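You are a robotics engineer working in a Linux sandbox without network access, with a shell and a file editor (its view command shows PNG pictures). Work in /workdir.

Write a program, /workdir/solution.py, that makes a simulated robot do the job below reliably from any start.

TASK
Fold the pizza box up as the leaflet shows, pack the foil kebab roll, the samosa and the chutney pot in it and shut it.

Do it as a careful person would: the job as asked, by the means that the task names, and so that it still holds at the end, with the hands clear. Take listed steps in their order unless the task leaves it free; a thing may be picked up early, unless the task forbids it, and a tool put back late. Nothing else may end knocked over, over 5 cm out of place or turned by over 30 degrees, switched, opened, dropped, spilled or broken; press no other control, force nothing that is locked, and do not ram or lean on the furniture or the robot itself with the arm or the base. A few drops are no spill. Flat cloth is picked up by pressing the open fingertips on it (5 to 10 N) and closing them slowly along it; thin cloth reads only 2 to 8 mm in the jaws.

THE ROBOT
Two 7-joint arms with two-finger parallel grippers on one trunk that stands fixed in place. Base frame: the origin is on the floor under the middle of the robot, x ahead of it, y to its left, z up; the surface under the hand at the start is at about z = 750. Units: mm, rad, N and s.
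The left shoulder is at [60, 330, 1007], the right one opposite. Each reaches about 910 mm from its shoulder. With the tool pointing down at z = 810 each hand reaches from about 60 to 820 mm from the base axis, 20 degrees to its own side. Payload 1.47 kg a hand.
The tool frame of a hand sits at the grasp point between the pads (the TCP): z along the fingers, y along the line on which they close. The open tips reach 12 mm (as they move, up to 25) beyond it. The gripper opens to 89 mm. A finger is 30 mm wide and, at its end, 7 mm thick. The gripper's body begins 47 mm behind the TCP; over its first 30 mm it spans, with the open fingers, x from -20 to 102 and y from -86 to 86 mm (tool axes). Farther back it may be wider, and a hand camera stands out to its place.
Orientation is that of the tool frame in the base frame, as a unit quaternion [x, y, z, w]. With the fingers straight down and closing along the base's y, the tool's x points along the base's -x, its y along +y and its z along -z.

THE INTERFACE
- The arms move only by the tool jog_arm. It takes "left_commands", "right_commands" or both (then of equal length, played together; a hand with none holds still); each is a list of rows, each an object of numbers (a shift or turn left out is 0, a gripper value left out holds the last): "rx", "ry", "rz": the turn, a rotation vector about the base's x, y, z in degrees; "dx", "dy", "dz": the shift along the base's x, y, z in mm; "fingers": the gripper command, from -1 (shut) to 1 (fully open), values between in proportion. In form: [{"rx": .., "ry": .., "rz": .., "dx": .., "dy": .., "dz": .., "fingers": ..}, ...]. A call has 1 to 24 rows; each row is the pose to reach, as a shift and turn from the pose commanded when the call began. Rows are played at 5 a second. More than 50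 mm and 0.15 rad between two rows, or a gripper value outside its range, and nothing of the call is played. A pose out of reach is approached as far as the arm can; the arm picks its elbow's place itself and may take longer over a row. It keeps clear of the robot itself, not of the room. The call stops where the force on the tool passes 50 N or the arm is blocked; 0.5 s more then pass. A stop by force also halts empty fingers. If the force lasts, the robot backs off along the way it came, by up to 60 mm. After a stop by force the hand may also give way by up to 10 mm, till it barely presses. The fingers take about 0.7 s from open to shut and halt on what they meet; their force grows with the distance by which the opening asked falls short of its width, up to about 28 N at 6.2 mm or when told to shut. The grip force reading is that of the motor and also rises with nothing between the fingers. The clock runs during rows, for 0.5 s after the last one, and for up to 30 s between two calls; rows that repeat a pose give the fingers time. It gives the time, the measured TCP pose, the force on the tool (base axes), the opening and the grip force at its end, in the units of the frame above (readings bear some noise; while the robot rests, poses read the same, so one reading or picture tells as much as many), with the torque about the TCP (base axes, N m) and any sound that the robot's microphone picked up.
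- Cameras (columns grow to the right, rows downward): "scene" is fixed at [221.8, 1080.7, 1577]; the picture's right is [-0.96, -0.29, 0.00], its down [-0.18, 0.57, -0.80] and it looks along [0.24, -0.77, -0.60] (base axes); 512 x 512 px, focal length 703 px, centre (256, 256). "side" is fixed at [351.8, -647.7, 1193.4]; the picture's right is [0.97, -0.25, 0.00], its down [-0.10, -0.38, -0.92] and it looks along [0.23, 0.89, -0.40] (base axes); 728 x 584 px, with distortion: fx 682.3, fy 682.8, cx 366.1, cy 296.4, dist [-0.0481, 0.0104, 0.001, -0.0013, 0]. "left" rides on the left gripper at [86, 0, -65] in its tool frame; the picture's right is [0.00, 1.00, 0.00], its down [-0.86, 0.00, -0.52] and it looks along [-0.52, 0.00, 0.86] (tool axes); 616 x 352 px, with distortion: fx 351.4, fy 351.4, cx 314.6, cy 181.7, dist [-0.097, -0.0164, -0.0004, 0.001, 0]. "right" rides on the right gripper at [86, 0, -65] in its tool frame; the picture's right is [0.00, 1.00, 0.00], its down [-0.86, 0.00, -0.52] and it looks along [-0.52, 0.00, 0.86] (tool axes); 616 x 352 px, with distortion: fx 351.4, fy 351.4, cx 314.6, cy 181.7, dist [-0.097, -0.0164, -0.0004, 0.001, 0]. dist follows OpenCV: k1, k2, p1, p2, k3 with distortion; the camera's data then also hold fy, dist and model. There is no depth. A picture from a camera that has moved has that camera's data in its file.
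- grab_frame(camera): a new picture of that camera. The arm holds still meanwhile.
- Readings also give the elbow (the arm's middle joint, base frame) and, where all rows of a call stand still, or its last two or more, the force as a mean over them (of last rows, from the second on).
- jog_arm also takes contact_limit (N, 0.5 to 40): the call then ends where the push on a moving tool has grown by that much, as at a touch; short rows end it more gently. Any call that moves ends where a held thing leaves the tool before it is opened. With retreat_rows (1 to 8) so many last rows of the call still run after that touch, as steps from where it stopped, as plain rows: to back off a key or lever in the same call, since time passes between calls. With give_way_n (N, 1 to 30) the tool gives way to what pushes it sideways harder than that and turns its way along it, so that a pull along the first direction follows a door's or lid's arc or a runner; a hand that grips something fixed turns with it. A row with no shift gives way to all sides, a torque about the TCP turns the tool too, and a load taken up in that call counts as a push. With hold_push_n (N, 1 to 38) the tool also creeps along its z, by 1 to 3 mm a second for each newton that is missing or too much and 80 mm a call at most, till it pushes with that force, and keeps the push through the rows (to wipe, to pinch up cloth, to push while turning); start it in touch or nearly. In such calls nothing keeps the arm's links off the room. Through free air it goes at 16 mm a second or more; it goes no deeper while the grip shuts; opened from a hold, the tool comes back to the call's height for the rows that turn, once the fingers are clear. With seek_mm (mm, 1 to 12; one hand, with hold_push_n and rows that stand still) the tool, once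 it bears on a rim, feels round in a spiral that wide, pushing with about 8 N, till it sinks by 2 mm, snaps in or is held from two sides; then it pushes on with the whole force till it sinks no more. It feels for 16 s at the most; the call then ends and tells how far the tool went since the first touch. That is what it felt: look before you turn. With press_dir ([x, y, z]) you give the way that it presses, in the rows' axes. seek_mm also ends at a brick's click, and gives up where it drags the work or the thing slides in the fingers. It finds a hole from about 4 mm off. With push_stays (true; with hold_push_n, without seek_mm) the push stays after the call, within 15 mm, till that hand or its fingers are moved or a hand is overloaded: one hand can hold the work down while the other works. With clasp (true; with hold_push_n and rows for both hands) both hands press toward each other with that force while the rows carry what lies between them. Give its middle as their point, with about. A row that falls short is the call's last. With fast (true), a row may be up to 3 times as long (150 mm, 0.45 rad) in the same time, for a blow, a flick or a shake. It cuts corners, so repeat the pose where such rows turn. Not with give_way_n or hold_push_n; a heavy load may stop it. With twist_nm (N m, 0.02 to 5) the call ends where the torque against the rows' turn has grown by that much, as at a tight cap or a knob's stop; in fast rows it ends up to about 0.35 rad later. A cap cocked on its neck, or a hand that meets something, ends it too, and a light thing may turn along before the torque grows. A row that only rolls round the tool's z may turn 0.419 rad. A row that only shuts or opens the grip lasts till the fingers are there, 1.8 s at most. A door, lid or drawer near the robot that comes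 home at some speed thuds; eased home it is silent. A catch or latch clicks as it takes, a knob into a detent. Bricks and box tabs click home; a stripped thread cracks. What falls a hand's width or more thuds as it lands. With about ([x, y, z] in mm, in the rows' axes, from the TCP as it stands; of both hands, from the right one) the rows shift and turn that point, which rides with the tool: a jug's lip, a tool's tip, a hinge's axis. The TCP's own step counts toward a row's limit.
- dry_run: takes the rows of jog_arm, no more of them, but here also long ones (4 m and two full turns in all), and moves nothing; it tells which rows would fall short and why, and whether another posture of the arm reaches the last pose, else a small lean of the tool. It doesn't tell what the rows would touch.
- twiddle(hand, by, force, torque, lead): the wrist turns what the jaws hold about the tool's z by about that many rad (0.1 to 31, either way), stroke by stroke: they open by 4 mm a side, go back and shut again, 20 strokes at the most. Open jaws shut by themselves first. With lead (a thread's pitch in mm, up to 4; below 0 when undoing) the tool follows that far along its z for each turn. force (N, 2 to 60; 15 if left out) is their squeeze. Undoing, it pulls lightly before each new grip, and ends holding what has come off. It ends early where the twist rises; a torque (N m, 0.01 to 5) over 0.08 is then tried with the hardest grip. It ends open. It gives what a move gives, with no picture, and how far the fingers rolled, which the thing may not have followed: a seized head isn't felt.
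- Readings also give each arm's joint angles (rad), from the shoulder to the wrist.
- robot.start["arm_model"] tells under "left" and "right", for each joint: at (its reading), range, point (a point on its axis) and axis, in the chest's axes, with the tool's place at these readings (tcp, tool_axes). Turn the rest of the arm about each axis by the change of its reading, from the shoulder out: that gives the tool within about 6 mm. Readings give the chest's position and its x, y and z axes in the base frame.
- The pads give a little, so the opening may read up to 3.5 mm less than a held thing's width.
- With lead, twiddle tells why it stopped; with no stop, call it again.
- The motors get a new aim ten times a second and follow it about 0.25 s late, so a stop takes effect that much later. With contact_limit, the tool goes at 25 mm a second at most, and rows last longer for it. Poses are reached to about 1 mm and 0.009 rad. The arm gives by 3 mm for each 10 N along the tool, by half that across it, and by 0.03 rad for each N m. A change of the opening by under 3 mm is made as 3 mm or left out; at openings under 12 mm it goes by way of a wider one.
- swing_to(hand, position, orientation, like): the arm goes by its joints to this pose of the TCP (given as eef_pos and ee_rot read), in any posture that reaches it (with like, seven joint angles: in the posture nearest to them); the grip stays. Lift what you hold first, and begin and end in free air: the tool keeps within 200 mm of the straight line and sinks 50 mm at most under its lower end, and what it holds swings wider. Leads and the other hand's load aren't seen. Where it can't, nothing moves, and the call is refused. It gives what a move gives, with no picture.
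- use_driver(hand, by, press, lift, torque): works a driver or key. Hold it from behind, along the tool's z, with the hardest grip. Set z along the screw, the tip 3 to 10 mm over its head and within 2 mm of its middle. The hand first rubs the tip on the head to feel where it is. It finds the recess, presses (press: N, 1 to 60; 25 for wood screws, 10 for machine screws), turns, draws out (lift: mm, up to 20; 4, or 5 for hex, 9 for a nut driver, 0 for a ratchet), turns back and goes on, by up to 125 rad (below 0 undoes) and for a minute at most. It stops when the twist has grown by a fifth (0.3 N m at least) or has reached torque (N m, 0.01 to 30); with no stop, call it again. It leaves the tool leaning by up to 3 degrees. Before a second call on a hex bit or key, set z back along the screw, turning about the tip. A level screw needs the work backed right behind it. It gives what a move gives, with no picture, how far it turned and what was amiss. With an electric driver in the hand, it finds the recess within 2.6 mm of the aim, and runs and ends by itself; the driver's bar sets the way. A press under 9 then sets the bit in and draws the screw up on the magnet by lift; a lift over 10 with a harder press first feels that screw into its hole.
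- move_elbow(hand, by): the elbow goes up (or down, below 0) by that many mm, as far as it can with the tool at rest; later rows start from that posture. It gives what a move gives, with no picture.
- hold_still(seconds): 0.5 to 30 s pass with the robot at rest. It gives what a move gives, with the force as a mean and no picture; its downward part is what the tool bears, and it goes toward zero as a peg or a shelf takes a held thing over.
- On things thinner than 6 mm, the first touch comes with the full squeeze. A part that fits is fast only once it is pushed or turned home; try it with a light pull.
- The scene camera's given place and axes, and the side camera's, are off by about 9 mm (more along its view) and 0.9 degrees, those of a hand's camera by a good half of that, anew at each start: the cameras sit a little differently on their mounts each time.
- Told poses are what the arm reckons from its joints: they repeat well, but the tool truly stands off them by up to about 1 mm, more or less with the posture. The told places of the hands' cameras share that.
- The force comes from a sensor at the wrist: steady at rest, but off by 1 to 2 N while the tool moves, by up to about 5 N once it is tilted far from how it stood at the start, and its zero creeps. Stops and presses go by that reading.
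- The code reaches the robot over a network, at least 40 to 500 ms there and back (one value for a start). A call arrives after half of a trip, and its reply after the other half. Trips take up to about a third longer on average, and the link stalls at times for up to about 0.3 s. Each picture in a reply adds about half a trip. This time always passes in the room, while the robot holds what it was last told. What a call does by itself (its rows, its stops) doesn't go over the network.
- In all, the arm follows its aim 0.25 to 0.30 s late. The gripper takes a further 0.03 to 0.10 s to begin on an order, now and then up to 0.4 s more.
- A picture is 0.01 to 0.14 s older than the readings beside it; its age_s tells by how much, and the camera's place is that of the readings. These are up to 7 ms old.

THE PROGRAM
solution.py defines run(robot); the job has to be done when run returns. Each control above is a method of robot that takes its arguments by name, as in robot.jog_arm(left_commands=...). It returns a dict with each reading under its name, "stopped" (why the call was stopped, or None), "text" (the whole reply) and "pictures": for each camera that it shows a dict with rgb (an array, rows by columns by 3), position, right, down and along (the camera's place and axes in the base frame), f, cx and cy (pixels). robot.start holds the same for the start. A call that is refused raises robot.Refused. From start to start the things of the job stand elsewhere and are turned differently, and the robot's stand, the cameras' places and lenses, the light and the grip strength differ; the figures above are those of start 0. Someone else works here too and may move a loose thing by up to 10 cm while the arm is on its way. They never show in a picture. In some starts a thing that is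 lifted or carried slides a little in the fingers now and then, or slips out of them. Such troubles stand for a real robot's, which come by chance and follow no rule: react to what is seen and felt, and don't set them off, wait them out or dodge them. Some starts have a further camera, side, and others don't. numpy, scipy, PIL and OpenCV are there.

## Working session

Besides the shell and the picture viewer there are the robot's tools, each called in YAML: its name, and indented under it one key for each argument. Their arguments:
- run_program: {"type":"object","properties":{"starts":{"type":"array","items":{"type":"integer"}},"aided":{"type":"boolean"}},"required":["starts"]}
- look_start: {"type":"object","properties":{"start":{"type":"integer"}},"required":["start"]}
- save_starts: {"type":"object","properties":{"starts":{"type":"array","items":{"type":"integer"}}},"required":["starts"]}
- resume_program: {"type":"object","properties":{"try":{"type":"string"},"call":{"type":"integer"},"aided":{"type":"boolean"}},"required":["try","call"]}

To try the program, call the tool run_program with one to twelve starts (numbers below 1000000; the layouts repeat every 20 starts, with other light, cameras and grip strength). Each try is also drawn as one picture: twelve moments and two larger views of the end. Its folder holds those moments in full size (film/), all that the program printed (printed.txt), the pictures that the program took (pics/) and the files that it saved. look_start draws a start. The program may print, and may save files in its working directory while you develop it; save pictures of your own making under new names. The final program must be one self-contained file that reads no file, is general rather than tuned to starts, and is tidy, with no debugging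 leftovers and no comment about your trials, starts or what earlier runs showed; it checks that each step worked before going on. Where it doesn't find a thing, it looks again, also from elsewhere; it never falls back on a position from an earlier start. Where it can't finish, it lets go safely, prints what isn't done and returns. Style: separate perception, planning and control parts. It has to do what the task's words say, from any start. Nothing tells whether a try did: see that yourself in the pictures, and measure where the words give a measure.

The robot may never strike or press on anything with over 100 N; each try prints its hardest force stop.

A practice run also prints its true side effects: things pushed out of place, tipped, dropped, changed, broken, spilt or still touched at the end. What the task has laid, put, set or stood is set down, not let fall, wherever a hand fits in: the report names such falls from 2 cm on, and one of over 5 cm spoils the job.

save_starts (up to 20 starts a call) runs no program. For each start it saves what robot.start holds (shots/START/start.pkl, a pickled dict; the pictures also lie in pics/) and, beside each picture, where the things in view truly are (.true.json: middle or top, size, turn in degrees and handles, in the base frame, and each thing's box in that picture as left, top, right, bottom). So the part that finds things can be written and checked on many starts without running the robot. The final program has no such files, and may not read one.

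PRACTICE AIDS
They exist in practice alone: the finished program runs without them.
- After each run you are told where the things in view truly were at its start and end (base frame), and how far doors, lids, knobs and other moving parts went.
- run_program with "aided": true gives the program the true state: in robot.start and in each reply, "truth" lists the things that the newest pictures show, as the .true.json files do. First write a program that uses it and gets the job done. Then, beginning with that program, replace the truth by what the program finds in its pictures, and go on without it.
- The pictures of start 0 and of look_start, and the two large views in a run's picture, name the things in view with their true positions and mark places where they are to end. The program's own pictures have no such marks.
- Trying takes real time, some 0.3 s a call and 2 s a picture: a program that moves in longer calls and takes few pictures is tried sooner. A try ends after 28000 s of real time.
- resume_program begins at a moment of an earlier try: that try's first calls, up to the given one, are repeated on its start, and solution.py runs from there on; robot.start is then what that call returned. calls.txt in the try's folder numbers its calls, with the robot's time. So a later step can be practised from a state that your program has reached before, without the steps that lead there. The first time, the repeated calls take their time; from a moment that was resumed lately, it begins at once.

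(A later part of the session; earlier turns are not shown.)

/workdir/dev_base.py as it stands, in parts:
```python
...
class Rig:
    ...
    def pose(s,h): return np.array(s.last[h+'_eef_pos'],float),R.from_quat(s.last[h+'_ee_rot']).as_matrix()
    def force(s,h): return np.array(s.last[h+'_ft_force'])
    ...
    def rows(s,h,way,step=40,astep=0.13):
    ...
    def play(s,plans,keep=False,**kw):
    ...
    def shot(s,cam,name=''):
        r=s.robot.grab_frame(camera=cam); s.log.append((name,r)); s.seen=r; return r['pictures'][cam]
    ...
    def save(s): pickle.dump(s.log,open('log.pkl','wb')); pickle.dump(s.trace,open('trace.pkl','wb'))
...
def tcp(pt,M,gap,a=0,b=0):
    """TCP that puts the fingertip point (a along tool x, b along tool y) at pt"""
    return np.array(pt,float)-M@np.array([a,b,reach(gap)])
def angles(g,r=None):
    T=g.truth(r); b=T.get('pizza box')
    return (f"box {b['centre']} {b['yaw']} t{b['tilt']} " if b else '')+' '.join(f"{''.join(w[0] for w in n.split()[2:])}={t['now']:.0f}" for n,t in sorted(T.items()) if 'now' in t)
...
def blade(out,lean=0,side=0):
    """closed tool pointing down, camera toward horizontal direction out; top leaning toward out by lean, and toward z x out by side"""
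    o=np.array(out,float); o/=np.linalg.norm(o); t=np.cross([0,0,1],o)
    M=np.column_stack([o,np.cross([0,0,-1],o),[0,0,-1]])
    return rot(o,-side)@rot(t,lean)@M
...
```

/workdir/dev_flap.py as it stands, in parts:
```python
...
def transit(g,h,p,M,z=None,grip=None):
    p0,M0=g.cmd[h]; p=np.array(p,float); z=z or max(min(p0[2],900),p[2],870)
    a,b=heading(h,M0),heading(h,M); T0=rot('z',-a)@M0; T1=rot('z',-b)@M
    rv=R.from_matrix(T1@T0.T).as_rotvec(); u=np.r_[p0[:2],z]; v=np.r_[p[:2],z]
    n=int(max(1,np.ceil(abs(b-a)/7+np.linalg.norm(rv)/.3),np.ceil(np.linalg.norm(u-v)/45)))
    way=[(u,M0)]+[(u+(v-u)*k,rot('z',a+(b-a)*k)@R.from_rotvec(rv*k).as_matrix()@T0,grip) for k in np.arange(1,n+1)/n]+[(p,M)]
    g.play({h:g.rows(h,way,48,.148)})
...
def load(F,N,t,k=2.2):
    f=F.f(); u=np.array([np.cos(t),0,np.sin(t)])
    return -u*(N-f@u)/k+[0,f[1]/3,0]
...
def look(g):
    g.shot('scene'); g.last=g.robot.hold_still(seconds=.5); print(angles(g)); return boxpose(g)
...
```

```bash
cd /workdir && cat dev_flap.py && cat exp_028.py && cat exp.py && tail -5 runs/043/calls.txt; ls runs/043; ls runs | tail -5
```

```text
UP=np.array([0,0,1.])
def heading(h,M):
    a=np.degrees(np.arctan2(M[1,0]-M[0,1]*-1,M[0,0]-M[1,1])) if False else np.degrees(np.arctan2(M[1,0]+M[0,1],M[0,0]-M[1,1]))
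    lo=135 if h=='left' else -135
    return (a-lo)%360+lo
def transit(g,h,p,M,z=None,grip=None):
    p0,M0=g.cmd[h]; p=np.array(p,float); z=z or max(min(p0[2],900),p[2],870)
    a,b=heading(h,M0),heading(h,M); T0=rot('z',-a)@M0; T1=rot('z',-b)@M
    rv=R.from_matrix(T1@T0.T).as_rotvec(); u=np.r_[p0[:2],z]; v=np.r_[p[:2],z]
    n=int(max(1,np.ceil(abs(b-a)/7+np.linalg.norm(rv)/.3),np.ceil(np.linalg.norm(u-v)/45)))
    way=[(u,M0)]+[(u+(v-u)*k,rot('z',a+(b-a)*k)@R.from_rotvec(rv*k).as_matrix()@T0,grip) for k in np.arange(1,n+1)/n]+[(p,M)]
    g.play({h:g.rows(h,way,48,.148)})
class Flap:
    """worker tip coordinates in a hinge frame"""
    def __init__(s,g,h,o,ex,r,M,name,a=-15,b=0,gap=0):
        s.g,s.h,s.o,s.ex,s.r,s.M,s.name,s.a,s.b,s.gap=g,h,np.array(o,float),ex,r,M,name,a,b,gap
        s.A=np.column_stack([ex,np.cross(UP,ex),UP]); s.c=None
    def to(s,q): return tcp(s.o+s.A@q,s.M,s.gap,a=s.a,b=s.b)
    def q(s): return s.A.T@(s.g.pose(s.h)[0]-s.to(np.zeros(3)))
    def f(s): return s.A.T@s.g.force(s.h)
    def rep(s,tag):
        g=s.g; T=g.truth(); names=s.name if isinstance(s.name,list) else [s.name]
        print(tag,'ang',[T.get('pizza box '+n,{}).get('now') for n in names],'cmd',s.c,'tip',s.q(),'F',s.f(),angles(g)[4:30],g.last['t'])
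    def go(s,*qs,step=40,tag=None):
        g=s.g
        if s.c is not None: g.cmd[s.h]=(s.to(s.c),s.M)
        g.play({s.h:g.rows(s.h,[(s.to(np.array(q,float)),s.M) for q in qs],step)},keep=True); s.c=np.array(qs[-1],float)
        if g.last['stopped']: s.c=s.q()
        if tag is not None: s.rep(tag)
def load(F,N,t,k=2.2):
    f=F.f(); u=np.array([np.cos(t),0,np.sin(t)])
    return -u*(N-f@u)/k+[0,f[1]/3,0]
def prise(F,r,angs,v=False,off=0,N=20):
    T=lambda t: t if v else None
    F.go((off+r+6,0,5)); F.go((off+r+6,0,-1),step=2,tag=T('touch'))
    for i in range(3):
        if F.f()[2]>2 or F.q()[2]<-1: break
        F.go(F.c-[0,0,1.5],tag=T('touch'))
    z0=F.q()[2]; zc=F.c[2]
    F.go((off+r-3,0,zc),step=4,tag=T('in'))
    for i in range(4):
        if F.f()[0]>N-5: break
        d=load(F,N-1,0)*[1,1,0]
        F.go(F.c+d+[0,0,d[0]*.3+(F.f()[2]-2)/3],step=3,tag=T('load'))
    x0=F.q()[0]-r; arc=lambda t:np.array([x0+r*np.cos(t),0,z0+r*np.sin(t)])
    ang=lambda: np.arcsin(np.clip((F.q()[2]-z0)/r,0,1))
    for a in angs:
        t=ang(); F.go(F.c+arc(np.radians(a))-arc(t)+load(F,N,t)+[0,0,max(0,F.f()[2])/3*(t<.03)],step=3.5,tag=T(a))
        if F.f()[0]<4: raise RuntimeError('slip')
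    t=ang(); F.go(F.c+arc(np.radians(17))-arc(t)+load(F,4,t),step=5,tag=T('back'))
    z=F.q()[2]
    F.go((x0+r+5,0,z),(x0+r+5,0,z0+1.5),(x0+r-4,0,z0+1.5),step=6,tag='seat')
    return x0-off,z0
def fold(F,final,v=False):
    r=F.r; T=lambda t: t if v else None
    x0,z0=prise(F,r,(11,22,33),v)
    t0=np.radians(14); h0=r*np.sin(t0)-1.5
    F.go(*[(x0+r*np.cos(t)+1.5*np.sin(t)-4,0,z0+r*np.sin(t)-h0) for t in np.radians([30,45,60])],step=5,tag=T(60))
    rr=r-7
    pt=lambda a:np.array([x0+rr*np.cos(np.radians(a))+1.5*np.sin(np.radians(a)),0,z0+1.5+rr*np.sin(np.radians(a))-1.5*np.cos(np.radians(a))])
    if final<110:
        F.go(pt(final)-[0,0,3],step=9,tag=final); F.go(pt(75)-[0,0,3],pt(45),pt(45)+[10,0,0],step=7,tag='free'); F.go(F.c+[0,0,40]); return
    F.go(pt(90)-[0,0,3],*[pt(a) for a in (105,120,135)],step=9,tag=T(135))
    for i in range(14):
        q=F.q()-[x0,0,z0+1.5]; a=np.degrees(np.arctan2(q[2],q[0]))+1.4; f=F.f(); t=np.radians(a)
        if np.linalg.norm(f)>22 or a>final-1: break
        n=np.array([np.sin(t),0,-np.cos(t)]); u=np.array([np.cos(t),0,np.sin(t)])
        F.go(F.c-n*np.clip((final-a)*1.1,2,5.5)+u*np.clip((f@u)/3+(rr-np.hypot(q[0],q[2]))*.5,-2,2)+[0,f[1]/3,0],step=3,tag=T(round(a)))
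    F.g.last=F.g.robot.hold_still(seconds=2.5); F.rep('held %.1f'%a)
    F.go(*[pt(a) for a in (135,120,105)],step=8); F.go(pt(90),pt(75),step=2.5,tag='   free')
    F.go((x0+18,0,r+15))
    return x0,z0
def holder(g,h,c,B,xy,f=32,bias=(0,0,0),lean=25,z=3):
    M=B@blade((0,(1 if h=='left' else -1)*np.sign(lean),0),lean)
    p=tcp(c+B@[xy[0],xy[1],z],M,0,a=15*np.sign(lean))
    transit(g,h,p+[0,0,25],M,grip=-1); g.move(h,(p+[0,0,2],M),step=12); pin(g,h,f,bias); g.show(h,'pin')
def unpin(g,h):
    d=g.pressed[h]
    g.play({h:g.rows(h,[(g.cmd[h][0]-d*20,None)],7)},keep=True); g.sync(h)
    if np.linalg.norm(g.force(h))>3: g.move(h,(g.cmd[h][0]-d*10,None)); g.sync(h)
def park(g,h):
    s=1 if h=='left' else -1; M=g.cmd[h][1]
    transit(g,h,(400,s*330,950),M)
def carry(g,h,c,B,c1,yaw1,via=None):
    M=B@blade((0,-1 if h=='left' else 1,0))
    p=lambda c,B,x,z:tcp(c+B@[x,0,z],M if B is None else B@blade((0,-1 if h=='left' else 1,0)),3)
    transit(g,h,p(c,B,-96,75),M,grip=cmdf(50)); g.move(h,(p(c,B,-96,20),M))
    g.move(h,(p(c,B,-91.5,20),M,-1)); g.grip(h,-1); g.show(h,'grip')
    B1=rot('z',yaw1); M1=B1@blade((0,-1 if h=='left' else 1,0))
    g.move(h,*([(p(via,B,-91.5,20),M)] if via is not None else []),(p(c1,B1,-91.5,20),M1),step=15); g.show(h,'moved'); print(angles(g))
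    g.grip(h,cmdf(50)); g.move(h,(g.cmd[h][0]+[0,0,60],None)); print(angles(g))
def look(g):
    g.shot('scene'); g.last=g.robot.hold_still(seconds=.5); print(angles(g)); return boxpose(g)
def ear(g,h,c,B,sx,sy,final=158):
    name=('left' if sx<0 else 'right')
    M=B@blade((0,sy,0))
    F=Flap(g,h,c,B[:,0],0,M,[name+(' front' if sy<0 else ' back')+' ear',name+' side'],a=0)
    def pt(a,z=22,back=0):
        t=np.radians(a); u=np.array([-np.sin(t),np.cos(t)]); n=np.array([np.cos(t),np.sin(t)])
        d=14*abs(n[0])+15*abs(n[1])+1.5+back; q=np.array([94,93.3])+34*u+d*n
        return np.array([sx*q[0],sy*q[1],z])
    transit(g,h,F.to(pt(-45,80,8)),M)
    F.go(pt(-45,22,8),step=20)
    F.go(*[pt(b) for b in np.linspace(-45,final,14)],step=14,tag=final)
    g.last=g.robot.hold_still(seconds=2.5)
    F.go(*[pt(b) for b in (140,120,105)],step=8); F.go(pt(90),pt(72),step=3)
    F.go(pt(72,85),tag='up')
def front(g,h,c,B,v=True):
    ex=-B[:,1]; r=111
    F=Flap(g,h,c+B@[0,-96.5,0],ex,r,B@blade((0,-1,0)),['front wall','wall top','inner wall','left front ear','right front ear','left side','right side'])
    transit(g,h,F.to([r+6,0,20]),F.M)
    x0,z0=prise(F,57.5,(10,20,30,37,43),v,off=53.5)
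    h0=13; rad=105.
    for a in (16,24,33,43,55,68,82):
        if a>16: rad+=np.clip((F.f()[0]-np.interp(a,[20,45,70],[4.5,3.5,3]))*.6,-2,3)*np.cos(np.radians(a))
        t=np.radians(a); F.go((x0+rad*np.cos(t),0,z0+rad*np.sin(t)-h0),step=6,tag=(a,round(rad,1)))
    for rho in (30,45,60,75):
        t=np.radians(90+rho); r2=42
        F.go((x0-2+r2*np.cos(t)-(10 if rho==90 else 0),0,z0+56+r2*np.sin(t)),step=6,tag=('rho',rho))
    return F,x0,z0
def nudge(g,h,c,B,sx,y=-65):
    M=B@blade((0,-1 if h=='right' else 1,0))
    F=Flap(g,h,c+B@[sx*91.5,y,0],B[:,0]*sx,0,M,('left' if sx<0 else 'right')+' side',a=0)
    transit(g,h,F.to([30,0,80]),M,z=855)
    F.go((30,0,46),step=20)
    F.go((12,0,46),(6,0,46),step=4,tag='nudge')
    F.go((14,0,46),step=1); F.go((20,0,80),tag='off')
def pinch(g,h,c,B,rhos,r=40,last=True):
    M=B@blade((1,0,0)); names=['front wall','wall top','inner wall','left front ear','right front ear','left side','right side']
    def rep(tag):
        T=g.truth(); print(tag,[T.get('pizza box '+n,{}).get('now') for n in names],'p',B.T@(g.pose(h)[0]-c),'F',B.T@g.force(h),'gap',g.last[h+'_finger_gap'],g.last[h+'_gripper_force'],angles(g)[4:30],g.extra()[-2:])
    def at(yo,yi,z):
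        gap=max(yi-yo,0); return (tcp(c+B@[0,(yo+yi)/2,z],M,gap),M,cmdf(gap))
    return at,rep
def funnel(g,h,c,B,f=15,lean=35,y=62,xc=-86):
    M=B@blade((-1,0,0),lean)
    zc=54.5+(xc+93)*np.tan(np.radians(lean))*0+(xc+90)*np.tan(np.radians(lean))
    p=tcp(c+B@[xc,y,zc],M,0,a=-15)
    transit(g,h,p+[0,0,30],M,grip=-1); g.move(h,(p+[0,0,2],M),step=12); pin(g,h,f); g.show(h,'funnel'); print(angles(g))
def lidup(g,h,c,B,bs=(15,30,40,50,60,70,76,82,88)):
    r=237.3
    F=Flap(g,h,c+B@[0,96.5,0],B[:,1],r,B@blade((0,1,0)),['back wall','lid','left lid wing','right lid wing','lid flap','left side','right side'])
    transit(g,h,F.to([r+8,0,20]),F.M)
    F.go((r+8,0,5)); F.go((r+8,0,-.5),step=2); F.go((r-3,0,-.5),step=4,tag='in')
    F.go(F.c+load(F,7,0)*[1,1,0],step=3,tag='load'); x0=F.q()[0]-r; d=F.c-F.q()
    for a in (5,12,25,45,70,90):
        prev=getattr(F,'prev',0); F.prev=a
        F.go(*[np.array([x0+r*np.cos(t)+1.5*np.sin(t),0,.5+r*np.sin(t)-np.interp(t,[.2,.7],[0,16])])+d*np.interp(t,[.2,.7],[1,.3]) for t in np.radians(np.linspace(prev,a,int((a-prev)/5)+1)[1:])],step=12,tag=a)
    F.x0=x0
    lidto(F,bs)
    return F
def lidto(F,bs,s=165,dx=0):
    for b in bs:
        t=np.radians(b); F.go((F.x0+dx-s*np.sin(t)+1.5*np.cos(t),0,54.2+s*np.cos(t)+1.5*np.sin(t)),step=12,tag=('b',b))
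def raiseback(g,h,c,B,amax=76,aend=30,s=95,lean=38):
    names=['back wall','lid','left lid wing','right lid wing','lid flap']
    def rep(tag):
        T=g.truth(); print(tag,[T.get('pizza box '+n,{}).get('now') for n in names],'F',B.T@g.force(h),'gap',g.last[h+'_finger_gap'],angles(g)[4:34])
    M0=blade((0,-1,0),-lean); o=np.array([0,96.5,1.5]); tip=np.array([86,149.2+s,22])
    def at(a,back=0,gap=3):
        Q=rot('x',a); M=B@Q@M0
        return (tcp(c+B@(o+Q@(tip-o)),M,gap)-M[:,2]*back,M)
    p,M=at(0); e=B[:,0]*16; transit(g,h,at(0,55)[0]+e,M,grip=cmdf(55)); g.move(h,(p+e,M),step=15); g.move(h,(p,M,cmdf(20)),step=4); g.grip(h,-1); rep('grip')
    g.move(h,*[at(a) for a in np.linspace(0,amax,18)[1:]],step=14); rep(amax); g.last=g.robot.hold_still(seconds=2.5)
    g.move(h,*[at(a) for a in np.arange(amax-5,aend-1,-5)],step=12); rep('back')
    g.grip(h,cmdf(14)); rep('open'); p,M=at(aend); g.move(h,(p+e,M,cmdf(55)),step=4); g.move(h,(at(aend,55)[0]+e,M),step=15); rep('off')
def lidpush(g,h,c,B,a0):
    r=237.3
    F=Flap(g,h,c+B@[0,96.5,0],B[:,1],r,B@blade((0,1,0)),['back wall','lid','left lid wing','right lid wing','lid flap','left side','right side'])
    pt=lambda a:np.array([r*np.cos(np.radians(a)),0,r*np.sin(np.radians(a))-22])
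    transit(g,h,F.to(pt(a0)+[25,0,40]),F.M,z=990,grip=-1)
    F.go(pt(a0)+[25,0,0])
    for a in np.linspace(a0,90,7)[1:]: F.go(pt(a-6),pt(a),step=12,tag=a)
    F.x0=0
    return F
def wallgrip(g,h,c,B,y=-55,lean=-25):
    M=B@blade((0,1,0),lean); p=tcp(c+B@[-91.5,y,22],M,3)
    transit(g,h,p-M[:,2]*60,M,grip=cmdf(30)); g.move(h,(p,M),step=15); g.grip(h,-1); g.show(h,'wall'); print(angles(g))
def letgo(g,h,gap=25,back=70):
    g.grip(h,cmdf(gap)); p,M=g.cmd[h]; g.move(h,(p-M[:,2]*back,M))
def run(robot):
    g=Rig(robot)
    g.play({'left':[(*g.cmd['left'],-1)],'right':[(*g.cmd['right'],-1)]})
    park(g,'right')
    c,B=look(g)
    for sg,name,w,h in ((-1,'left','right','left'),(1,'right','left','right')):
        ex=B[:,0]*sg
        holder(g,h,c,B,(-20*sg,5 if h=='left' else -5),bias=0.15*ex)
        F=Flap(g,w,c+B@[sg*91.5,5 if w=='left' else -5,0],ex,53,B@blade((sg,0,0)),name+' side')
        transit(g,w,F.to([59,0,20]),F.M)
        fold(F,148,v=sg<0)
        unpin(g,h)
        if sg>0: break
        park(g,'right'); g.move('left',(g.cmd['left'][0]+[0,0,80],None))
        c,B=look(g)
        carry(g,'left',c,B,np.array([455,150,750.]),0,via=c+[-20,70,0])
        transit(g,'left',(450,380,900),B@blade((1,0,0)),grip=-1)
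        c,B=look(g)
    transit(g,'left',(450,380,900),B@blade((0,1,0)))
    c,B=look(g)
    holder(g,'right',c,B,(0,-30),f=14,lean=20)
    ear(g,'left',c,B,1,1); ear(g,'left',c,B,-1,1)
    unpin(g,'right'); transit(g,'right',(450,-150,900),B@blade((0,-1,0)))
    holder(g,'left',c,B,(0,20),f=28,lean=18)
    c,B=look(g)
    ear(g,'right',c,B,1,-1); ear(g,'right',c,B,-1,-1)
    g.shot('side')
    front(g,'right',c,B)
    g.shot('side')
    g.save()
def run(robot):
    g=Rig(robot); h='right'
    try:
        c,B=look(g)
        holder(g,'right',c,B,(-15,245),bias=0.28*B[:,0])
        F=Flap(g,'left',c+B@[87,260,0],B[:,0],46.5,B@blade((1,0,0)),'right lid wing')
        transit(g,'left',F.to([53,0,20]),F.M)
        fold(F,98)
        unpin(g,'right')
        g.move('left',(g.cmd['left'][0]+[0,60,30],None))
        c,B=look(g)
        holder(g,'right',c,B,(0,225),bias=0.28*B[:,1])
        F=Flap(g,'left',c+B@[0,332.3,0],B[:,1],45.7,B@blade((0,1,0)),'lid flap')
        transit(g,'left',F.to([53,0,20]),F.M)
        fold(F,168)
        unpin(g,'right')
        g.move('left',(g.cmd['left'][0]+[-100,60,60],None))
        c,B=look(g)
        holder(g,'right',c,B,(15,245),bias=-0.28*B[:,0])
        F=Flap(g,'left',c+B@[-87,260,0],-B[:,0],46.5,B@blade((-1,0,0)),'left lid wing')
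        transit(g,'left',F.to([53,0,20]),F.M)
        fold(F,98)
        unpin(g,'right')
        transit(g,'left',(400,450,900),B@blade((0,-1,0)))
        g.move('right',(g.cmd['right'][0]+[0,0,70],None),((420,40,880),None))
        c,B=look(g)
        holder(g,'right',c,B,(-20,10),f=20,lean=8)
        raiseback(g,'left',c,B)
        unpin(g,'right'); g.move('right',(g.cmd['right'][0]+[0,0,90],None))
        c,B=look(g); g.shot('side')
    finally: g.save()
039_start0
040_start0
041_start0
042_start0
043_start0tail: cannot open 'runs/043/calls.txt' for reading: No such file or directory
ls: cannot access 'runs/043': No such file or directory
```

```bash
cd /workdir && tail -5 runs/043_start0/calls.txt; ls runs/043_start0 runs/043_start0/film runs/043_start0/pics; cat kin.py util.py plan20.py mont.py; tail -30 runs/043_start0/printed.txt
```

```text
296 556.3 s jog_arm
297 557.8 s jog_arm
298 558.1 s grab_frame
299 559.6 s hold_still
300 560.0 s grab_frame
runs/043_start0:
calls.txt
film
film.png
log.pkl
pics
printed.txt
solution.py
trace.pkl

runs/043_start0/film:
00_375s.png
01_376s.png
02_397s.png
03_419s.png
04_419s.png
05_442s.png
06_472s.png
07_498s.png
08_522s.png
09_550s.png
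10_558s.png
11_560s.png

runs/043_start0/pics:
253_scene.json
253_scene.png
278_scene.json
278_scene.png
310_scene.json
310_scene.png
335_scene.json
335_scene.png
353_scene.json
353_scene.png
355_side.json
355_side.png
import numpy as np
from scipy.spatial.transform import Rotation as R
class Chain:
    def __init__(s,model,chest=(0,0,1007)):
        s.at=np.array(model['at']); s.lim=np.array(model['range']); s.pt=np.array(model['point'])+chest
        s.ax=np.array(model['axis']); s.ax/=np.linalg.norm(s.ax,axis=1)[:,None]
        s.tcp=np.array(model['tcp'])+chest; s.M=R.from_matrix(np.array(model['tool_axes']).T).as_matrix()
    def fk(s,q):
        Rs=R.from_rotvec(s.ax*(np.asarray(q)-s.at)[:,None]).as_matrix()
        A=np.eye(3); t=np.zeros(3); pts=[]; axs=[]
        for Ri,p,a in zip(Rs,s.pt,s.ax):
            pts.append(A@p+t); axs.append(A@a)
            t=t+A@(p-Ri@p); A=A@Ri
        p=A@s.tcp+t; pts=np.array(pts); axs=np.array(axs)
        J=np.vstack([np.cross(axs,p-pts).T,axs.T])
        return p,A@s.M,J,pts
    def ik(s,p,M,q0,pull=0.0):
        q=np.array(q0,float); W=np.diag([1,1,1,200,200,200.])
        for i in range(80):
            a,A,J,_=s.fk(q); e=W@np.r_[p-a,R.from_matrix(M@A.T).as_rotvec()]; J=W@J
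            if np.linalg.norm(e)<.05: break
            d=J.T@np.linalg.solve(J@J.T+100*np.eye(6),e); d*=min(1,.3/abs(d).max())
            q=q+d; q[:6]=np.clip(q[:6],*s.lim[:6].T)
        return q,np.linalg.norm(e)
import numpy as np, cv2, pickle, json, glob
def project(cam,P):
    d=np.asarray(P,float)-np.asarray(cam['position'])
    z=d@np.asarray(cam['along']); z=np.where(z>1,z,np.nan)
    x=d@np.asarray(cam['right'])/z; y=d@np.asarray(cam['down'])/z
    k=cam.get('dist')
    if k is not None:
        r2=x*x+y*y; g=1+k[0]*r2+k[1]*r2**2+k[4]*r2**3
        g=np.where(r2<1.6,g,np.nan)
        x,y=x*g+2*k[2]*x*y+k[3]*(r2+2*x*x), y*g+k[2]*(r2+2*y*y)+2*k[3]*x*y
    return np.stack([cam['cx']+cam['f']*x,cam['cy']+cam.get('fy',cam['f'])*y],-1)
def rect(cam,c,yaw,xr,yr,s,z=753):
    xs=np.arange(xr[0],xr[1],1/s); ys=np.arange(yr[0],yr[1],1/s)
    Y,X=np.meshgrid(ys,xs)
    ca,sa=np.cos(yaw),np.sin(yaw)
    P=np.stack([c[0]+ca*X-sa*Y,c[1]+sa*X+ca*Y,0*X+z],-1)
    uv=np.nan_to_num(project(cam,P),nan=-10).astype(np.float32)
    return cv2.remap(cam['rgb'],uv[...,0],uv[...,1],cv2.INTER_CUBIC)
def loadpic(path):
    c=json.load(open(path.replace('.png','.json'))); c['rgb']=cv2.imread(path)[...,::-1].copy(); return c
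import json,glob,numpy as np,cv2
half=[(0,-207.5),(33,-207.5),(33,-210.5),(69,-210.5),(69,-207.5),(88,-207.5),(90,-156.5),(93,-150),(93,-96.5),(95,-96),(95,-152),(133,-152),(143,-132),(144.5,-93),(144.5,93),(143,132),(133,152),(95,152),(95,96),(93,96.5),(93,149),(88,150),(88,155),(110,165),(126,183),(133.5,205),(133.5,310),(88,327),(82,332),(70,378),(0,378)]
out=np.array(half+[(-x,y) for x,y in half[::-1]],float)
def things(i):
    T={}
    for f in glob.glob(f'shots/{i}/pics/*.true.json'):
        for t in json.load(open(f))['things']: T[t['name']]=t
    return T
if __name__=='__main__':
  ims=[]
  for i in range(20):
    T=things(i); b=T['pizza box']; c=np.array(b['centre'][:2]); a=np.radians(b['yaw'])
    ref=T.get('peach saucer'); sh=np.array(ref['centre'][:2])-[595,-195] if ref else None
    if sh is None:
        ref=T['toothpick holder']; sh=np.array(ref['centre'][:2])-[429,-161]
    s=.4; im=np.full((260,400,3),255,np.uint8)
    P=lambda p:np.int32(np.round(np.stack([(620-(np.array(p)[...,1]-sh[1]))*s,(880-(np.array(p)[...,0]-sh[0]))*s],-1)))
    Rm=np.array([[np.cos(a),-np.sin(a)],[np.sin(a),np.cos(a)]])
    cv2.fillPoly(im,[P(out@Rm.T+c)],(120,170,200))
    cv2.line(im,P(np.array([350,-500])+sh),P(np.array([350,700])+sh),(0,0,0))
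    for n,t in T.items():
        if 'size' in t and 'centre' in t and not n.startswith('pizza'):
            w,l,_=t['size']
            if t['tilt']>45: w=t['size'][2]
            box=cv2.boxPoints((tuple(t['centre'][:2]),(w,l),t['yaw']))
            col=(0,0,255) if n in('samosa','chutney pot','foil kebab roll') else (100,100,100)
            if abs(w-l)<1 : cv2.circle(im,P(t['centre'][:2]),int(w/2*s),col)
            else: cv2.polylines(im,[P(box)],True,col)
    cv2.putText(im,f"{i} sh{sh} c{c} y{b['yaw']}",(2,12),0,.4,(0,0,0)); cv2.rectangle(im,(0,0),(399,259),(0,0,0)); ims.append(im)
    print(i,sh,c-sh,b['yaw'],[(n[:3],(np.array(T[n]['centre'][:2])-sh).tolist()) for n in('foil kebab roll','samosa','chutney pot') if n in T], sorted(n for n in T if not n.startswith('pizza')) if i<3 else '')
  cv2.imwrite('v/a.png',np.vstack([np.hstack(ims[k:k+4]) for k in range(0,20,4)]))
import sys,cv2,glob,numpy as np
# mont.py out cols scale files...
out,cols,sc=sys.argv[1],int(sys.argv[2]),float(sys.argv[3])
ims=[]
for f in sys.argv[4:]:
    im=cv2.imread(f); im=(255*(im/255.)**0.8).astype(np.uint8)
    k=sc*616/im.shape[1] if im.shape[0]==352 else sc*352/im.shape[0]*1.0
    im=cv2.resize(im,None,fx=k,fy=k,interpolation=cv2.INTER_AREA if k<1 else cv2.INTER_CUBIC)
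    cv2.putText(im,f.split('/')[-1][:-4],(3,14),0,.45,(0,255,255)); ims.append(im)
H=max(i.shape[0] for i in ims); W=max(i.shape[1] for i in ims)
ims=[np.pad(i,((0,H-i.shape[0]),(0,W-i.shape[1]),(0,0))) for i in ims]
ims+=[np.zeros_like(ims[0])]*(-len(ims)%cols)
cv2.imwrite(out,np.vstack([np.hstack(ims[i:i+cols]) for i in range(0,len(ims),cols)]))
box [457.0, 41.0, 752.0] 0.0 t0 fw=90 iw=88 llw=0 ls=89 l=0 lf=0 rfe=90 rs=90 wt=91
pin right t 387.2 [443.4 287.7 781.1] F [-7.3  2.9 30.1] gap 0.0 
seat ang [16.4] cmd [39.9  0.   1.7] tip [42.9 -0.7  4. ] F [ 4.9 -1.   0.4] [457.0, 41.0, 752.0] 0.0 t 406.4
98 ang [98.8] cmd [-6.6  0.  38. ] tip [-4.9 -0.7 38.6] F [ 4.7 -0.6 -0.8] [457.0, 41.0, 752.0] 0.0 t 410.5
free ang [49.2] cmd [36.4  0.  28.6] tip [36.4 -0.6 28.4] F [ 0.3 -0.3  0.1] [457.0, 41.0, 752.0] 0.0 t 413.0
SHORT right [443.5 292.  790.6] [443.8 288.1 781.6] []
box [457.0, 41.0, 752.0] 0.0 t0 bw=-0 lbe=85 llw=0 l=0 lf=0 rbe=86 rlw=49
pin right t 426.7 [458.  268.4 780.9] F [-2.4 -7.8 33.5] gap 0.0 
seat ang [15.9] cmd [40.8  0.   1.9] tip [43.7  0.5  1.3] F [4.8 0.8 0.7] [457.0, 41.0, 752.0] 0.0 t 446.0
held 169.5 ang [170.1] cmd [-39.   -0.6  10. ] tip [-38.9  -0.4   9.9] F [-0.4 -0.8  1.8] [457.0, 42.0, 752.0] 0.0 t 460.8
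   free ang [99.8] cmd [10.6  0.  38.9] tip [10.6 -0.6 38. ] F [-0.5 -0.1  0. ] [457.0, 42.0, 752.0] 0.0 t 465.9
SHORT right [461.1 270.2 790.9] [458.6 269.1 781.6] []
box [458.0, 42.0, 752.0] 0.0 t0 bw=-0 lbe=85 llw=0 ls=89 l=0 lf=100 rbe=86 rlw=49 rs=90
pin right t 480.2 [468.8 285.8 781.2] F [ 9.2  7.9 22.5] gap 0.0 
seat ang [16.1] cmd [43.2  0.   0.3] tip [44.5  0.9 -0.3] F [2.9 0.2 0.6] [455.0, 38.0, 752.0] 0.0 t 504.6
98 ang [96.8] cmd [-3.3  0.  36.6] tip [-1.6  1.4 34.7] F [ 4.6 -0.6 -1.3] [455.0, 38.0, 752.0] 0.0 t 508.7
free ang [47.9] cmd [39.7  0.  27.2] tip [39.   0.  26.8] F [-0.3  0.2 -0.1] [455.0, 38.0, 752.0] 0.0 t 511.2
box [456.0, 40.0, 752.0] 0.0 t0 bw=-0 fw=90 iw=88 lbe=85 llw=48 ls=89 lf=100 rbe=86 rfe=90 rs=90 wt=91
pin right t 529.7 [435.3  62.  778.7] F [-1.4  0.1 20.3] gap 0.0 
grip [0.0, -0.0, None, 89.6, 99.7] F [ 1.6 -0.3  2.6] gap 2.7 [456.0, 40.0, 751.0] -1.0 t0 b
76 [72.6, 3.8, None, 90.0, 99.7] F [ 0.4  0.9 -0.9] gap 2.7 [456.0, 40.0, 751.0] 0.0 t0 bw
back [29.1, 2.2, None, 89.7, 99.7] F [1.6 1.6 1.8] gap 2.7 [456.0, 40.0, 751.0] 0.0 t0 bw
open [29.3, 1.9, None, 81.8, 99.7] F [ 2.  -0.1  0.2] gap 14.4 [456.0, 40.0, 751.0] 0.0 t0 bw
off [26.4, None, None, 49.2, 99.7] F [ 0.2 -0.4  0. ] gap 54.9 [456.0, 40.0, 751.0] 0.0 t0 bw
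box [456.0, 40.0, 751.0] 0.0 t0 bw=26 fw=90 iw=88 lbe=86 ls=89 l=-1 lf=100 rbe=86 rlw=49 rs=90 wt=91
```

View /workdir/start0/pics/000_scene.png

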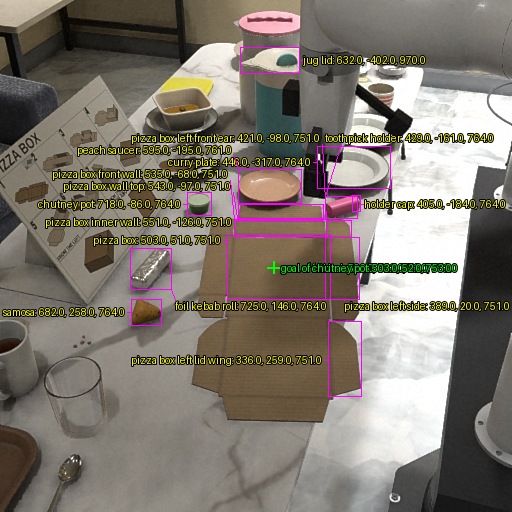

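```bash
cd /workdir && python mont.py v/a.png 2 1.6 runs/043_start0/pics/353_scene.png runs/043_start0/pics/355_side.png; cat shots/0/pics/*scene.true.json | python -c "
import json,sys
d=json.load(sys.stdin)
print({k:v for k,v in d.items() if k!='things'})
for t in d['things']: print(t)
"
```

```text
{'time_s': 0.0}
{'name': 'pizza box', 'centre': [503.0, 51.0, 751.0], 'size': [183.0, 193.0, 3.0], 'yaw': 15.0, 'tilt': 0, 'foot_top_z': [750.0, 753.0], 'box': [227, 234, 330, 299]}
{'name': 'foil kebab roll', 'centre': [725.0, 146.0, 764.0], 'size': [105.0, 36.0, 28.0], 'yaw': -95.0, 'tilt': 0, 'foot_top_z': [750.0, 778.0], 'box': [130, 248, 171, 289]}
{'name': 'pizza box inside', 'top': [503.0, 52.0, 753.0], 'size': [156.0, 156.0], 'yaw': 15.0}
{'name': 'samosa', 'centre': [682.0, 258.0, 764.0], 'size': [55.0, 49.0, 29.0], 'yaw': 103.0, 'tilt': 0, 'foot_top_z': [750.0, 779.0], 'box': [131, 299, 161, 325]}
{'name': 'chutney pot', 'centre': [718.0, -86.0, 764.0], 'size': [51.0, 51.0, 29.0], 'yaw': -30.0, 'tilt': 0, 'foot_top_z': [750.0, 779.0], 'box': [187, 192, 211, 215]}
{'name': 'toothpick holder', 'centre': [429.0, -161.0, 764.0], 'size': [29.0, 29.0, 62.0], 'yaw': -46.0, 'tilt': 90, 'foot_top_z': [750.0, 779.0], 'box': [325, 196, 357, 218]}
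{'name': 'holder cap', 'centre': [405.0, -184.0, 764.0], 'size': [29.0, 29.0, 11.0], 'yaw': -49.0, 'tilt': 90, 'foot_top_z': [750.0, 779.0], 'box': [352, 195, 360, 211]}
{'name': 'pizza box left front ear', 'centre': [421.0, -98.0, 751.0], 'handles': [[437.0, -117.0, 751.0]], 'moves': 'turns', 'axis': [-0.97, -0.26, 0.0], 'pivot': [413.0, -70.0, 751.0], 'now': -0.0, 'shut_open': [90.0, 0.0], 'box': [326, 220, 351, 237]}
{'name': 'pizza box inner wall', 'centre': [551.0, -126.0, 751.0], 'handles': [[555.0, -143.0, 751.0]], 'moves': 'turns', 'axis': [-0.97, -0.26, 0.0], 'pivot': [544.0, -100.0, 751.0], 'now': -0.0, 'shut_open': [90.0, 0.0], 'box': [238, 204, 323, 219]}
{'name': 'pizza box wall top', 'centre': [543.0, -97.0, 751.0], 'moves': 'turns', 'axis': [-0.97, -0.26, 0.0], 'pivot': [542.0, -94.0, 751.0], 'now': -0.0, 'shut_open': [90.0, 0.0], 'box': [237, 218, 323, 221]}
{'name': 'pizza box front wall', 'centre': [535.0, -68.0, 751.0], 'moves': 'turns', 'axis': [-0.97, -0.26, 0.0], 'pivot': [528.0, -43.0, 751.0], 'now': -0.0, 'shut_open': [90.0, 0.0], 'box': [234, 219, 326, 236]}
{'name': 'curry plate', 'centre': [446.0, -317.0, 764.0], 'size': [185.0, 185.0, 28.0], 'yaw': -50.0, 'tilt': 0, 'foot_top_z': [750.0, 778.0], 'box': [317, 146, 390, 188]}
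{'name': 'peach saucer', 'centre': [595.0, -195.0, 761.0], 'size': [138.0, 138.0, 22.0], 'yaw': -90.0, 'tilt': 0, 'foot_top_z': [750.0, 772.0], 'box': [238, 169, 301, 203]}
{'name': 'jug lid', 'centre': [632.0, -402.0, 970.0], 'size': [182.0, 149.0, 29.0], 'yaw': 28.0, 'tilt': 0, 'foot_top_z': [955.0, 984.0], 'box': [240, 47, 299, 73]}
{'name': 'pizza box left side', 'centre': [389.0, 20.0, 751.0], 'moves': 'turns', 'axis': [-0.26, 0.97, 0.0], 'pivot': [415.0, 27.0, 751.0], 'now': 0.0, 'shut_open': [90.0, 0.0], 'box': [325, 237, 359, 299]}
{'name': 'pizza box left lid wing', 'centre': [336.0, 259.0, 751.0], 'handles': [[317.0, 267.0, 751.0]], 'moves': 'turns', 'axis': [-0.26, 0.97, 0.0], 'pivot': [357.0, 261.0, 751.0], 'now': 0.0, 'shut_open': [90.0, 0.0], 'box': [328, 321, 361, 396]}
```

View /workdir/v/a.png

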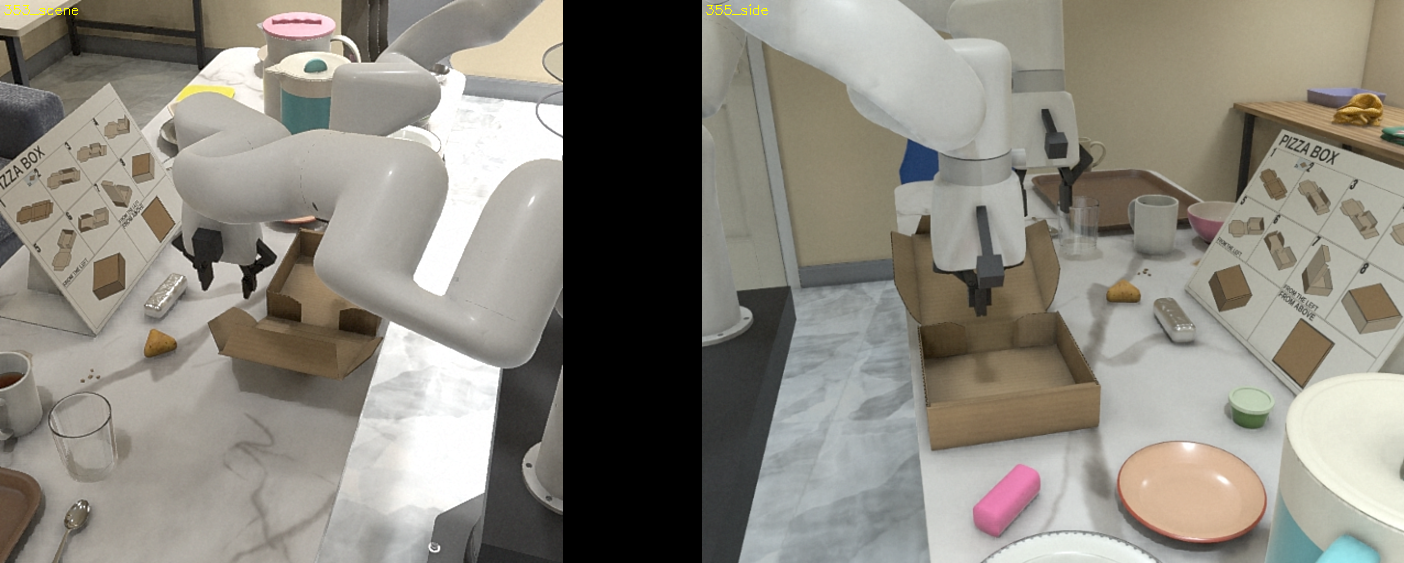

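```bash
cd /workdir && cp exp.py exp_043.py && cat >> dev_flap.py <<'EOF'
def lidpt(a,b,s,d):
    a,t=np.radians(a),np.radians(a+b)
    return np.array([0,96.5+52.7*np.cos(a)+s*np.cos(t)-d*np.sin(t),1.5+52.7*np.sin(a)+s*np.sin(t)+d*np.cos(t)])
def clasp(g,c,B,a0,near='right',s=140,d=22,lean=12,xs=86.5):
    far='left' if near=='right' else 'right'; H={near:-1,far:1}
    M={h:B@blade((sx,0,0),lean) for h,sx in H.items()}
    def at(h,a,b,x,dz=0): return (tcp(c+B@(lidpt(a,b,s,d)+[H[h]*x,0,dz]),M[h],0,a=-15),M[h])
    def rep(tag):
        print(tag,angles(g),'|',*[(B.T@(g.pose(h)[0]-g.cmd[h][0]),B.T@g.force(h)) for h in H])
    def go(way,step=15):
        pl={h:g.rows(h,[at(h,*w) for w in way],step) for h in H}
        if len({len(v) for v in pl.values()})>1: print('len',[len(v) for v in pl.values()])
        g.play(pl,keep=True); rep(way[-1])
    return at,go,rep
EOF
cat > exp.py <<'EOF'
def run(robot):
    g=Rig(robot)
    try:
        c,B=look(g); B=np.eye(3)
        at,go,rep=clasp(g,c,B,26)
        transit(g,'left',*at('left',26,0,128,20),z=930,grip=-1)
        p,M=at('right',26,0,128,20)
        transit(g,'right',(330,100,930),M,z=930,grip=-1)
        transit(g,'right',p,M,z=930)
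        g.shot('side')
        go([(26,0,128)]); go([(26,0,100)],8); go([(26,0,86)],4); g.shot('side')
        for a in (38,50,62,74,84,91): go([(a-6,0,86),(a,0,86)])
        g.shot('side')
        for b in (12,24,36,48,60,72): go([(91,b-6,86),(91,b,86)])
        g.shot('side')
        go([(91,72,100)],4)
        go([(91,72,110,60)])
        g.shot('side')
    finally: g.save()
EOF
cat dev_base.py dev_flap.py exp.py > solution.py
```

```text
(no output)
```

resume_program:
  try: "043_start0"
  call: 300
  aided: true

```text
start 0: the program ran to its end; ended at 609 s after 28 calls; force stops 0; side effects: pick holder was pushed out of place; picture: runs/044_start0/film.png
truly, at the start (base frame, mm): pizza box middle [503.0, 51.0, 751.0], turned 15.0 degrees; foil kebab roll middle [725.0, 146.0, 764.0], turned -95.0 degrees; pizza box inside top [503.0, 52.0, 753.0], turned 15.0 degrees; samosa middle [682.0, 258.0, 764.0], turned 103.0 degrees; chutney pot middle [718.0, -86.0, 764.0], turned -30.0 degrees; toothpick holder middle [429.0, -161.0, 764.0], turned -46.0 degrees; holder cap middle [405.0, -184.0, 764.0], turned -49.0 degrees; pizza box left front ear middle [421.0, -98.0, 751.0], turned to -0.0 degrees (shut 90.0, open 0.0); pizza box inner wall middle [551.0, -126.0, 751.0], turned to -0.0 degrees (shut 90.0, open 0.0); pizza box wall top middle [543.0, -97.0, 751.0], turned to -0.0 degrees (shut 90.0, open 0.0); pizza box front wall middle [535.0, -68.0, 751.0], turned to -0.0 degrees (shut 90.0, open 0.0); curry plate middle [446.0, -317.0, 764.0], turned -50.0 degrees; peach saucer middle [595.0, -195.0, 761.0], turned -90.0 degrees; jug lid middle [632.0, -402.0, 970.0], turned 28.0 degrees; pizza box left side middle [389.0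, 20.0, 751.0], turned to 0.0 degrees (shut 90.0, open 0.0); pizza box left lid wing middle [336.0, 259.0, 751.0], turned to 0.0 degrees (shut 90.0, open 0.0)
truly, at the end (base frame, mm): pizza box middle [447.0, -85.0, 751.0], turned -3.0 degrees; foil kebab roll middle [725.0, 146.0, 764.0], turned -95.0 degrees; pizza box inside top [447.0, -83.0, 753.0], turned -3.0 degrees; samosa middle [682.0, 258.0, 764.0], turned 103.0 degrees; chutney pot middle [718.0, -86.0, 764.0], turned -30.0 degrees; pizza box right back ear middle [514.0, 7.0, 778.0], turned to 85.7 degrees (shut 90.0, open 0.0); pizza box left back ear middle [389.0, 13.0, 778.0], turned to 85.4 degrees (shut 90.0, open 0.0); pizza box left side middle [356.0, -81.0, 778.0], turned to 89.3 degrees (shut 90.0, open 0.0); pizza box right side middle [539.0, -90.0, 778.0], turned to 90.0 degrees (shut 90.0, open 0.0); pizza box right lid wing middle [559.0, 139.0, 820.0], turned to 50.3 degrees (shut 90.0, open 0.0); pizza box left lid wing middle [359.0, 148.0, 821.0], turned to 53.5 degrees (shut 90.0, open 0.0); pizza box back wall middle [453.0, 36.0, 762.0], turned to 22.5 degrees (shut 90.0, open 0.0); pizza box lid middle [459.0, 146.0, 804.0], turned to -1.9 degrees (shut 90.0, open 0.0); pizza box wall top middle [443.0, -178.0, 804.0], turned to 90.9 degrees (shut 90.0, open 0.0); peach saucer middle [602.0, -202.0, 761.0], turned -84.0 degrees; pizza box inner wall middle [443.0, -175.0, 778.0], turned to 88.3 degrees (shut 90.0, open 0.0)
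truly, parts that move: pizza box left front ear turns from 90 (shut) to 0 (open) degrees: -0 at the start, -0 to -0 on the way, -0 at the end; pizza box inner wall turns from 90 (shut) to 0 (open) degrees: -0 at the start, -0 to 88.3 on the way, 88.3 at the end; pizza box wall top turns from 90 (shut) to 0 (open) degrees: -0 at the start, -0 to 91.1 on the way, 90.9 at the end; pizza box front wall turns from 90 (shut) to 0 (open) degrees: -0 at the start, -0 to 89.5 on the way, 89.5 at the end; pizza box left side turns from 90 (shut) to 0 (open) degrees: 0 at the start, 0 to 89.4 on the way, 89.3 at the end; pizza box left lid wing turns from 90 (shut) to 0 (open) degrees: 0 at the start, -0.6 to 96.8 on the way, 53.5 at the end; pizza box right front ear turns from 90 (shut) to 0 (open) degrees: 89.6 at the start, 89.6 to 89.6 on the way, 89.6 at the end; pizza box lid flap turns from 90 (shut) to 0 (open) degrees: 0 at the start, 0 to 170.1 on the way, 99.7 at the end
] -1.0 t6 bw=46 lbe=86 llw=93 ls=89 l=2 lf=100 rbe=87 rfe=90 rlw=91 rs=90 wt=91 | (array([-1.2,  1.5,  0.1]), array([-3.8,  1.2,  0.4])) (array([0.5, 0.3, 0.3]), array([ 3.8, -0.5, -0.5]))
(91, 0, 86) box [453.0, -53.0, 756.0] -1.0 t3 bw=54 lbe=87 llw=94 ls=89 l=3 lf=100 rbe=88 rfe=90 rlw=90 rs=90 wt=91 | (array([-0.8,  1.6, -0.5]), array([-3.2,  1.2,  0.2])) (array([ 0.8,  0.7, -0.2]), array([ 3.3, -0.7, -0.6]))
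(91, 12, 86) box [452.0, -64.0, 751.0] -1.0 t0 bw=58 lbe=87 llw=94 ls=89 l=8 lf=100 rbe=88 rfe=90 rlw=89 rs=90 wt=91 | (array([-0.8,  2. ,  2.1]), array([-3.8,  1.4,  2.4])) (array([1.2, 0.8, 1.4]), array([3.2, 0.2, 1.4]))
(91, 24, 86) box [451.0, -69.0, 751.0] -2.0 t0 bw=60 lbe=88 llw=94 ls=89 l=10 lf=100 rbe=88 rfe=90 rlw=90 rs=90 wt=91 | (array([-0.6,  1.3,  1. ]), array([-3.3,  1.3,  1.8])) (array([1. , 0.7, 0.9]), array([3. , 0.1, 1.3]))
(91, 36, 86) box [449.0, -74.0, 751.0] -2.0 t0 bw=62 lbe=88 llw=95 ls=89 l=10 lf=100 rbe=88 rfe=90 rlw=88 rs=90 wt=91 | (array([-0.2,  0.3,  0.8]), array([-2.5,  0.8,  1.3])) (array([1.1, 1.1, 0.9]), array([3.5, 0.1, 0.9]))
(91, 48, 86) box [447.0, -83.0, 770.0] -3.0 t11 bw=20 iw=88 lbe=86 llw=54 ls=89 l=-2 rbe=86 rfe=90 rlw=50 rs=90 wt=91 | (array([ 0.2,  0.2, -0.2]), array([0.3, 0. , 0.4])) (array([-0.3, -0.2, -0.1]), array([ 0.3, -0.2, -0.4]))
(91, 60, 86) box [447.0, -85.0, 751.0] -3.0 t0 bw=22 iw=88 lbe=85 llw=54 ls=89 l=-2 rbe=86 rfe=90 rlw=50 rs=90 wt=91 | (array([0.6, 0.2, 0.4]), array([0.4, 0. , 0.5])) (array([ 0.3, -0.7,  0. ]), array([ 0.3, -0.2, -0.1]))
(91, 72, 86) box [447.0, -85.0, 751.0] -3.0 t0 bw=22 iw=88 lbe=85 llw=54 ls=89 l=-2 rbe=86 rfe=90 rlw=50 rs=90 wt=91 | (array([ 0.2,  0.1, -0.2]), array([0.3, 0.2, 0.3])) (array([-0.2, -0.9, -0.2]), array([ 0.1, -0.5, -0.3]))
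(91, 72, 100) box [447.0, -85.0, 751.0] -3.0 t0 bw=22 iw=88 lbe=85 llw=54 ls=89 l=-2 rbe=86 rfe=90 rlw=50 rs=90 wt=91 | (array([0.3, 0.7, 0.7]), array([0.4, 0.1, 0.1])) (array([ 0.5,  0.1, -0.1]), array([ 0. , -0.3, -0.1]))
['left hand out of reach, approached as far as the arm can: row 5 (row 5: joint 1 at its end (1 is at the shoulder); short by 9.0 mm and 0.0 rad)'] [('right', array([326.4,  -3.9, 904.6]), array([326.3,  -4.7, 904.5])), ('left', array([584.6,  -3.1, 895.3]), array([585.7,  -4.7, 904.5]))]
(91, 72, 110, 60) box [447.0, -85.0, 751.0] -3.0 t0 bw=22 lbe=85 llw=54 ls=89 l=-2 rbe=86 rfe=90 rlw=50 rs=90 wt=91 | (array([0.1, 0.8, 0.1]), array([0.5, 0.2, 0.5])) (array([-1.1,  1.6, -9.2]), array([ 0.2, -0.3,  0. ]))
```

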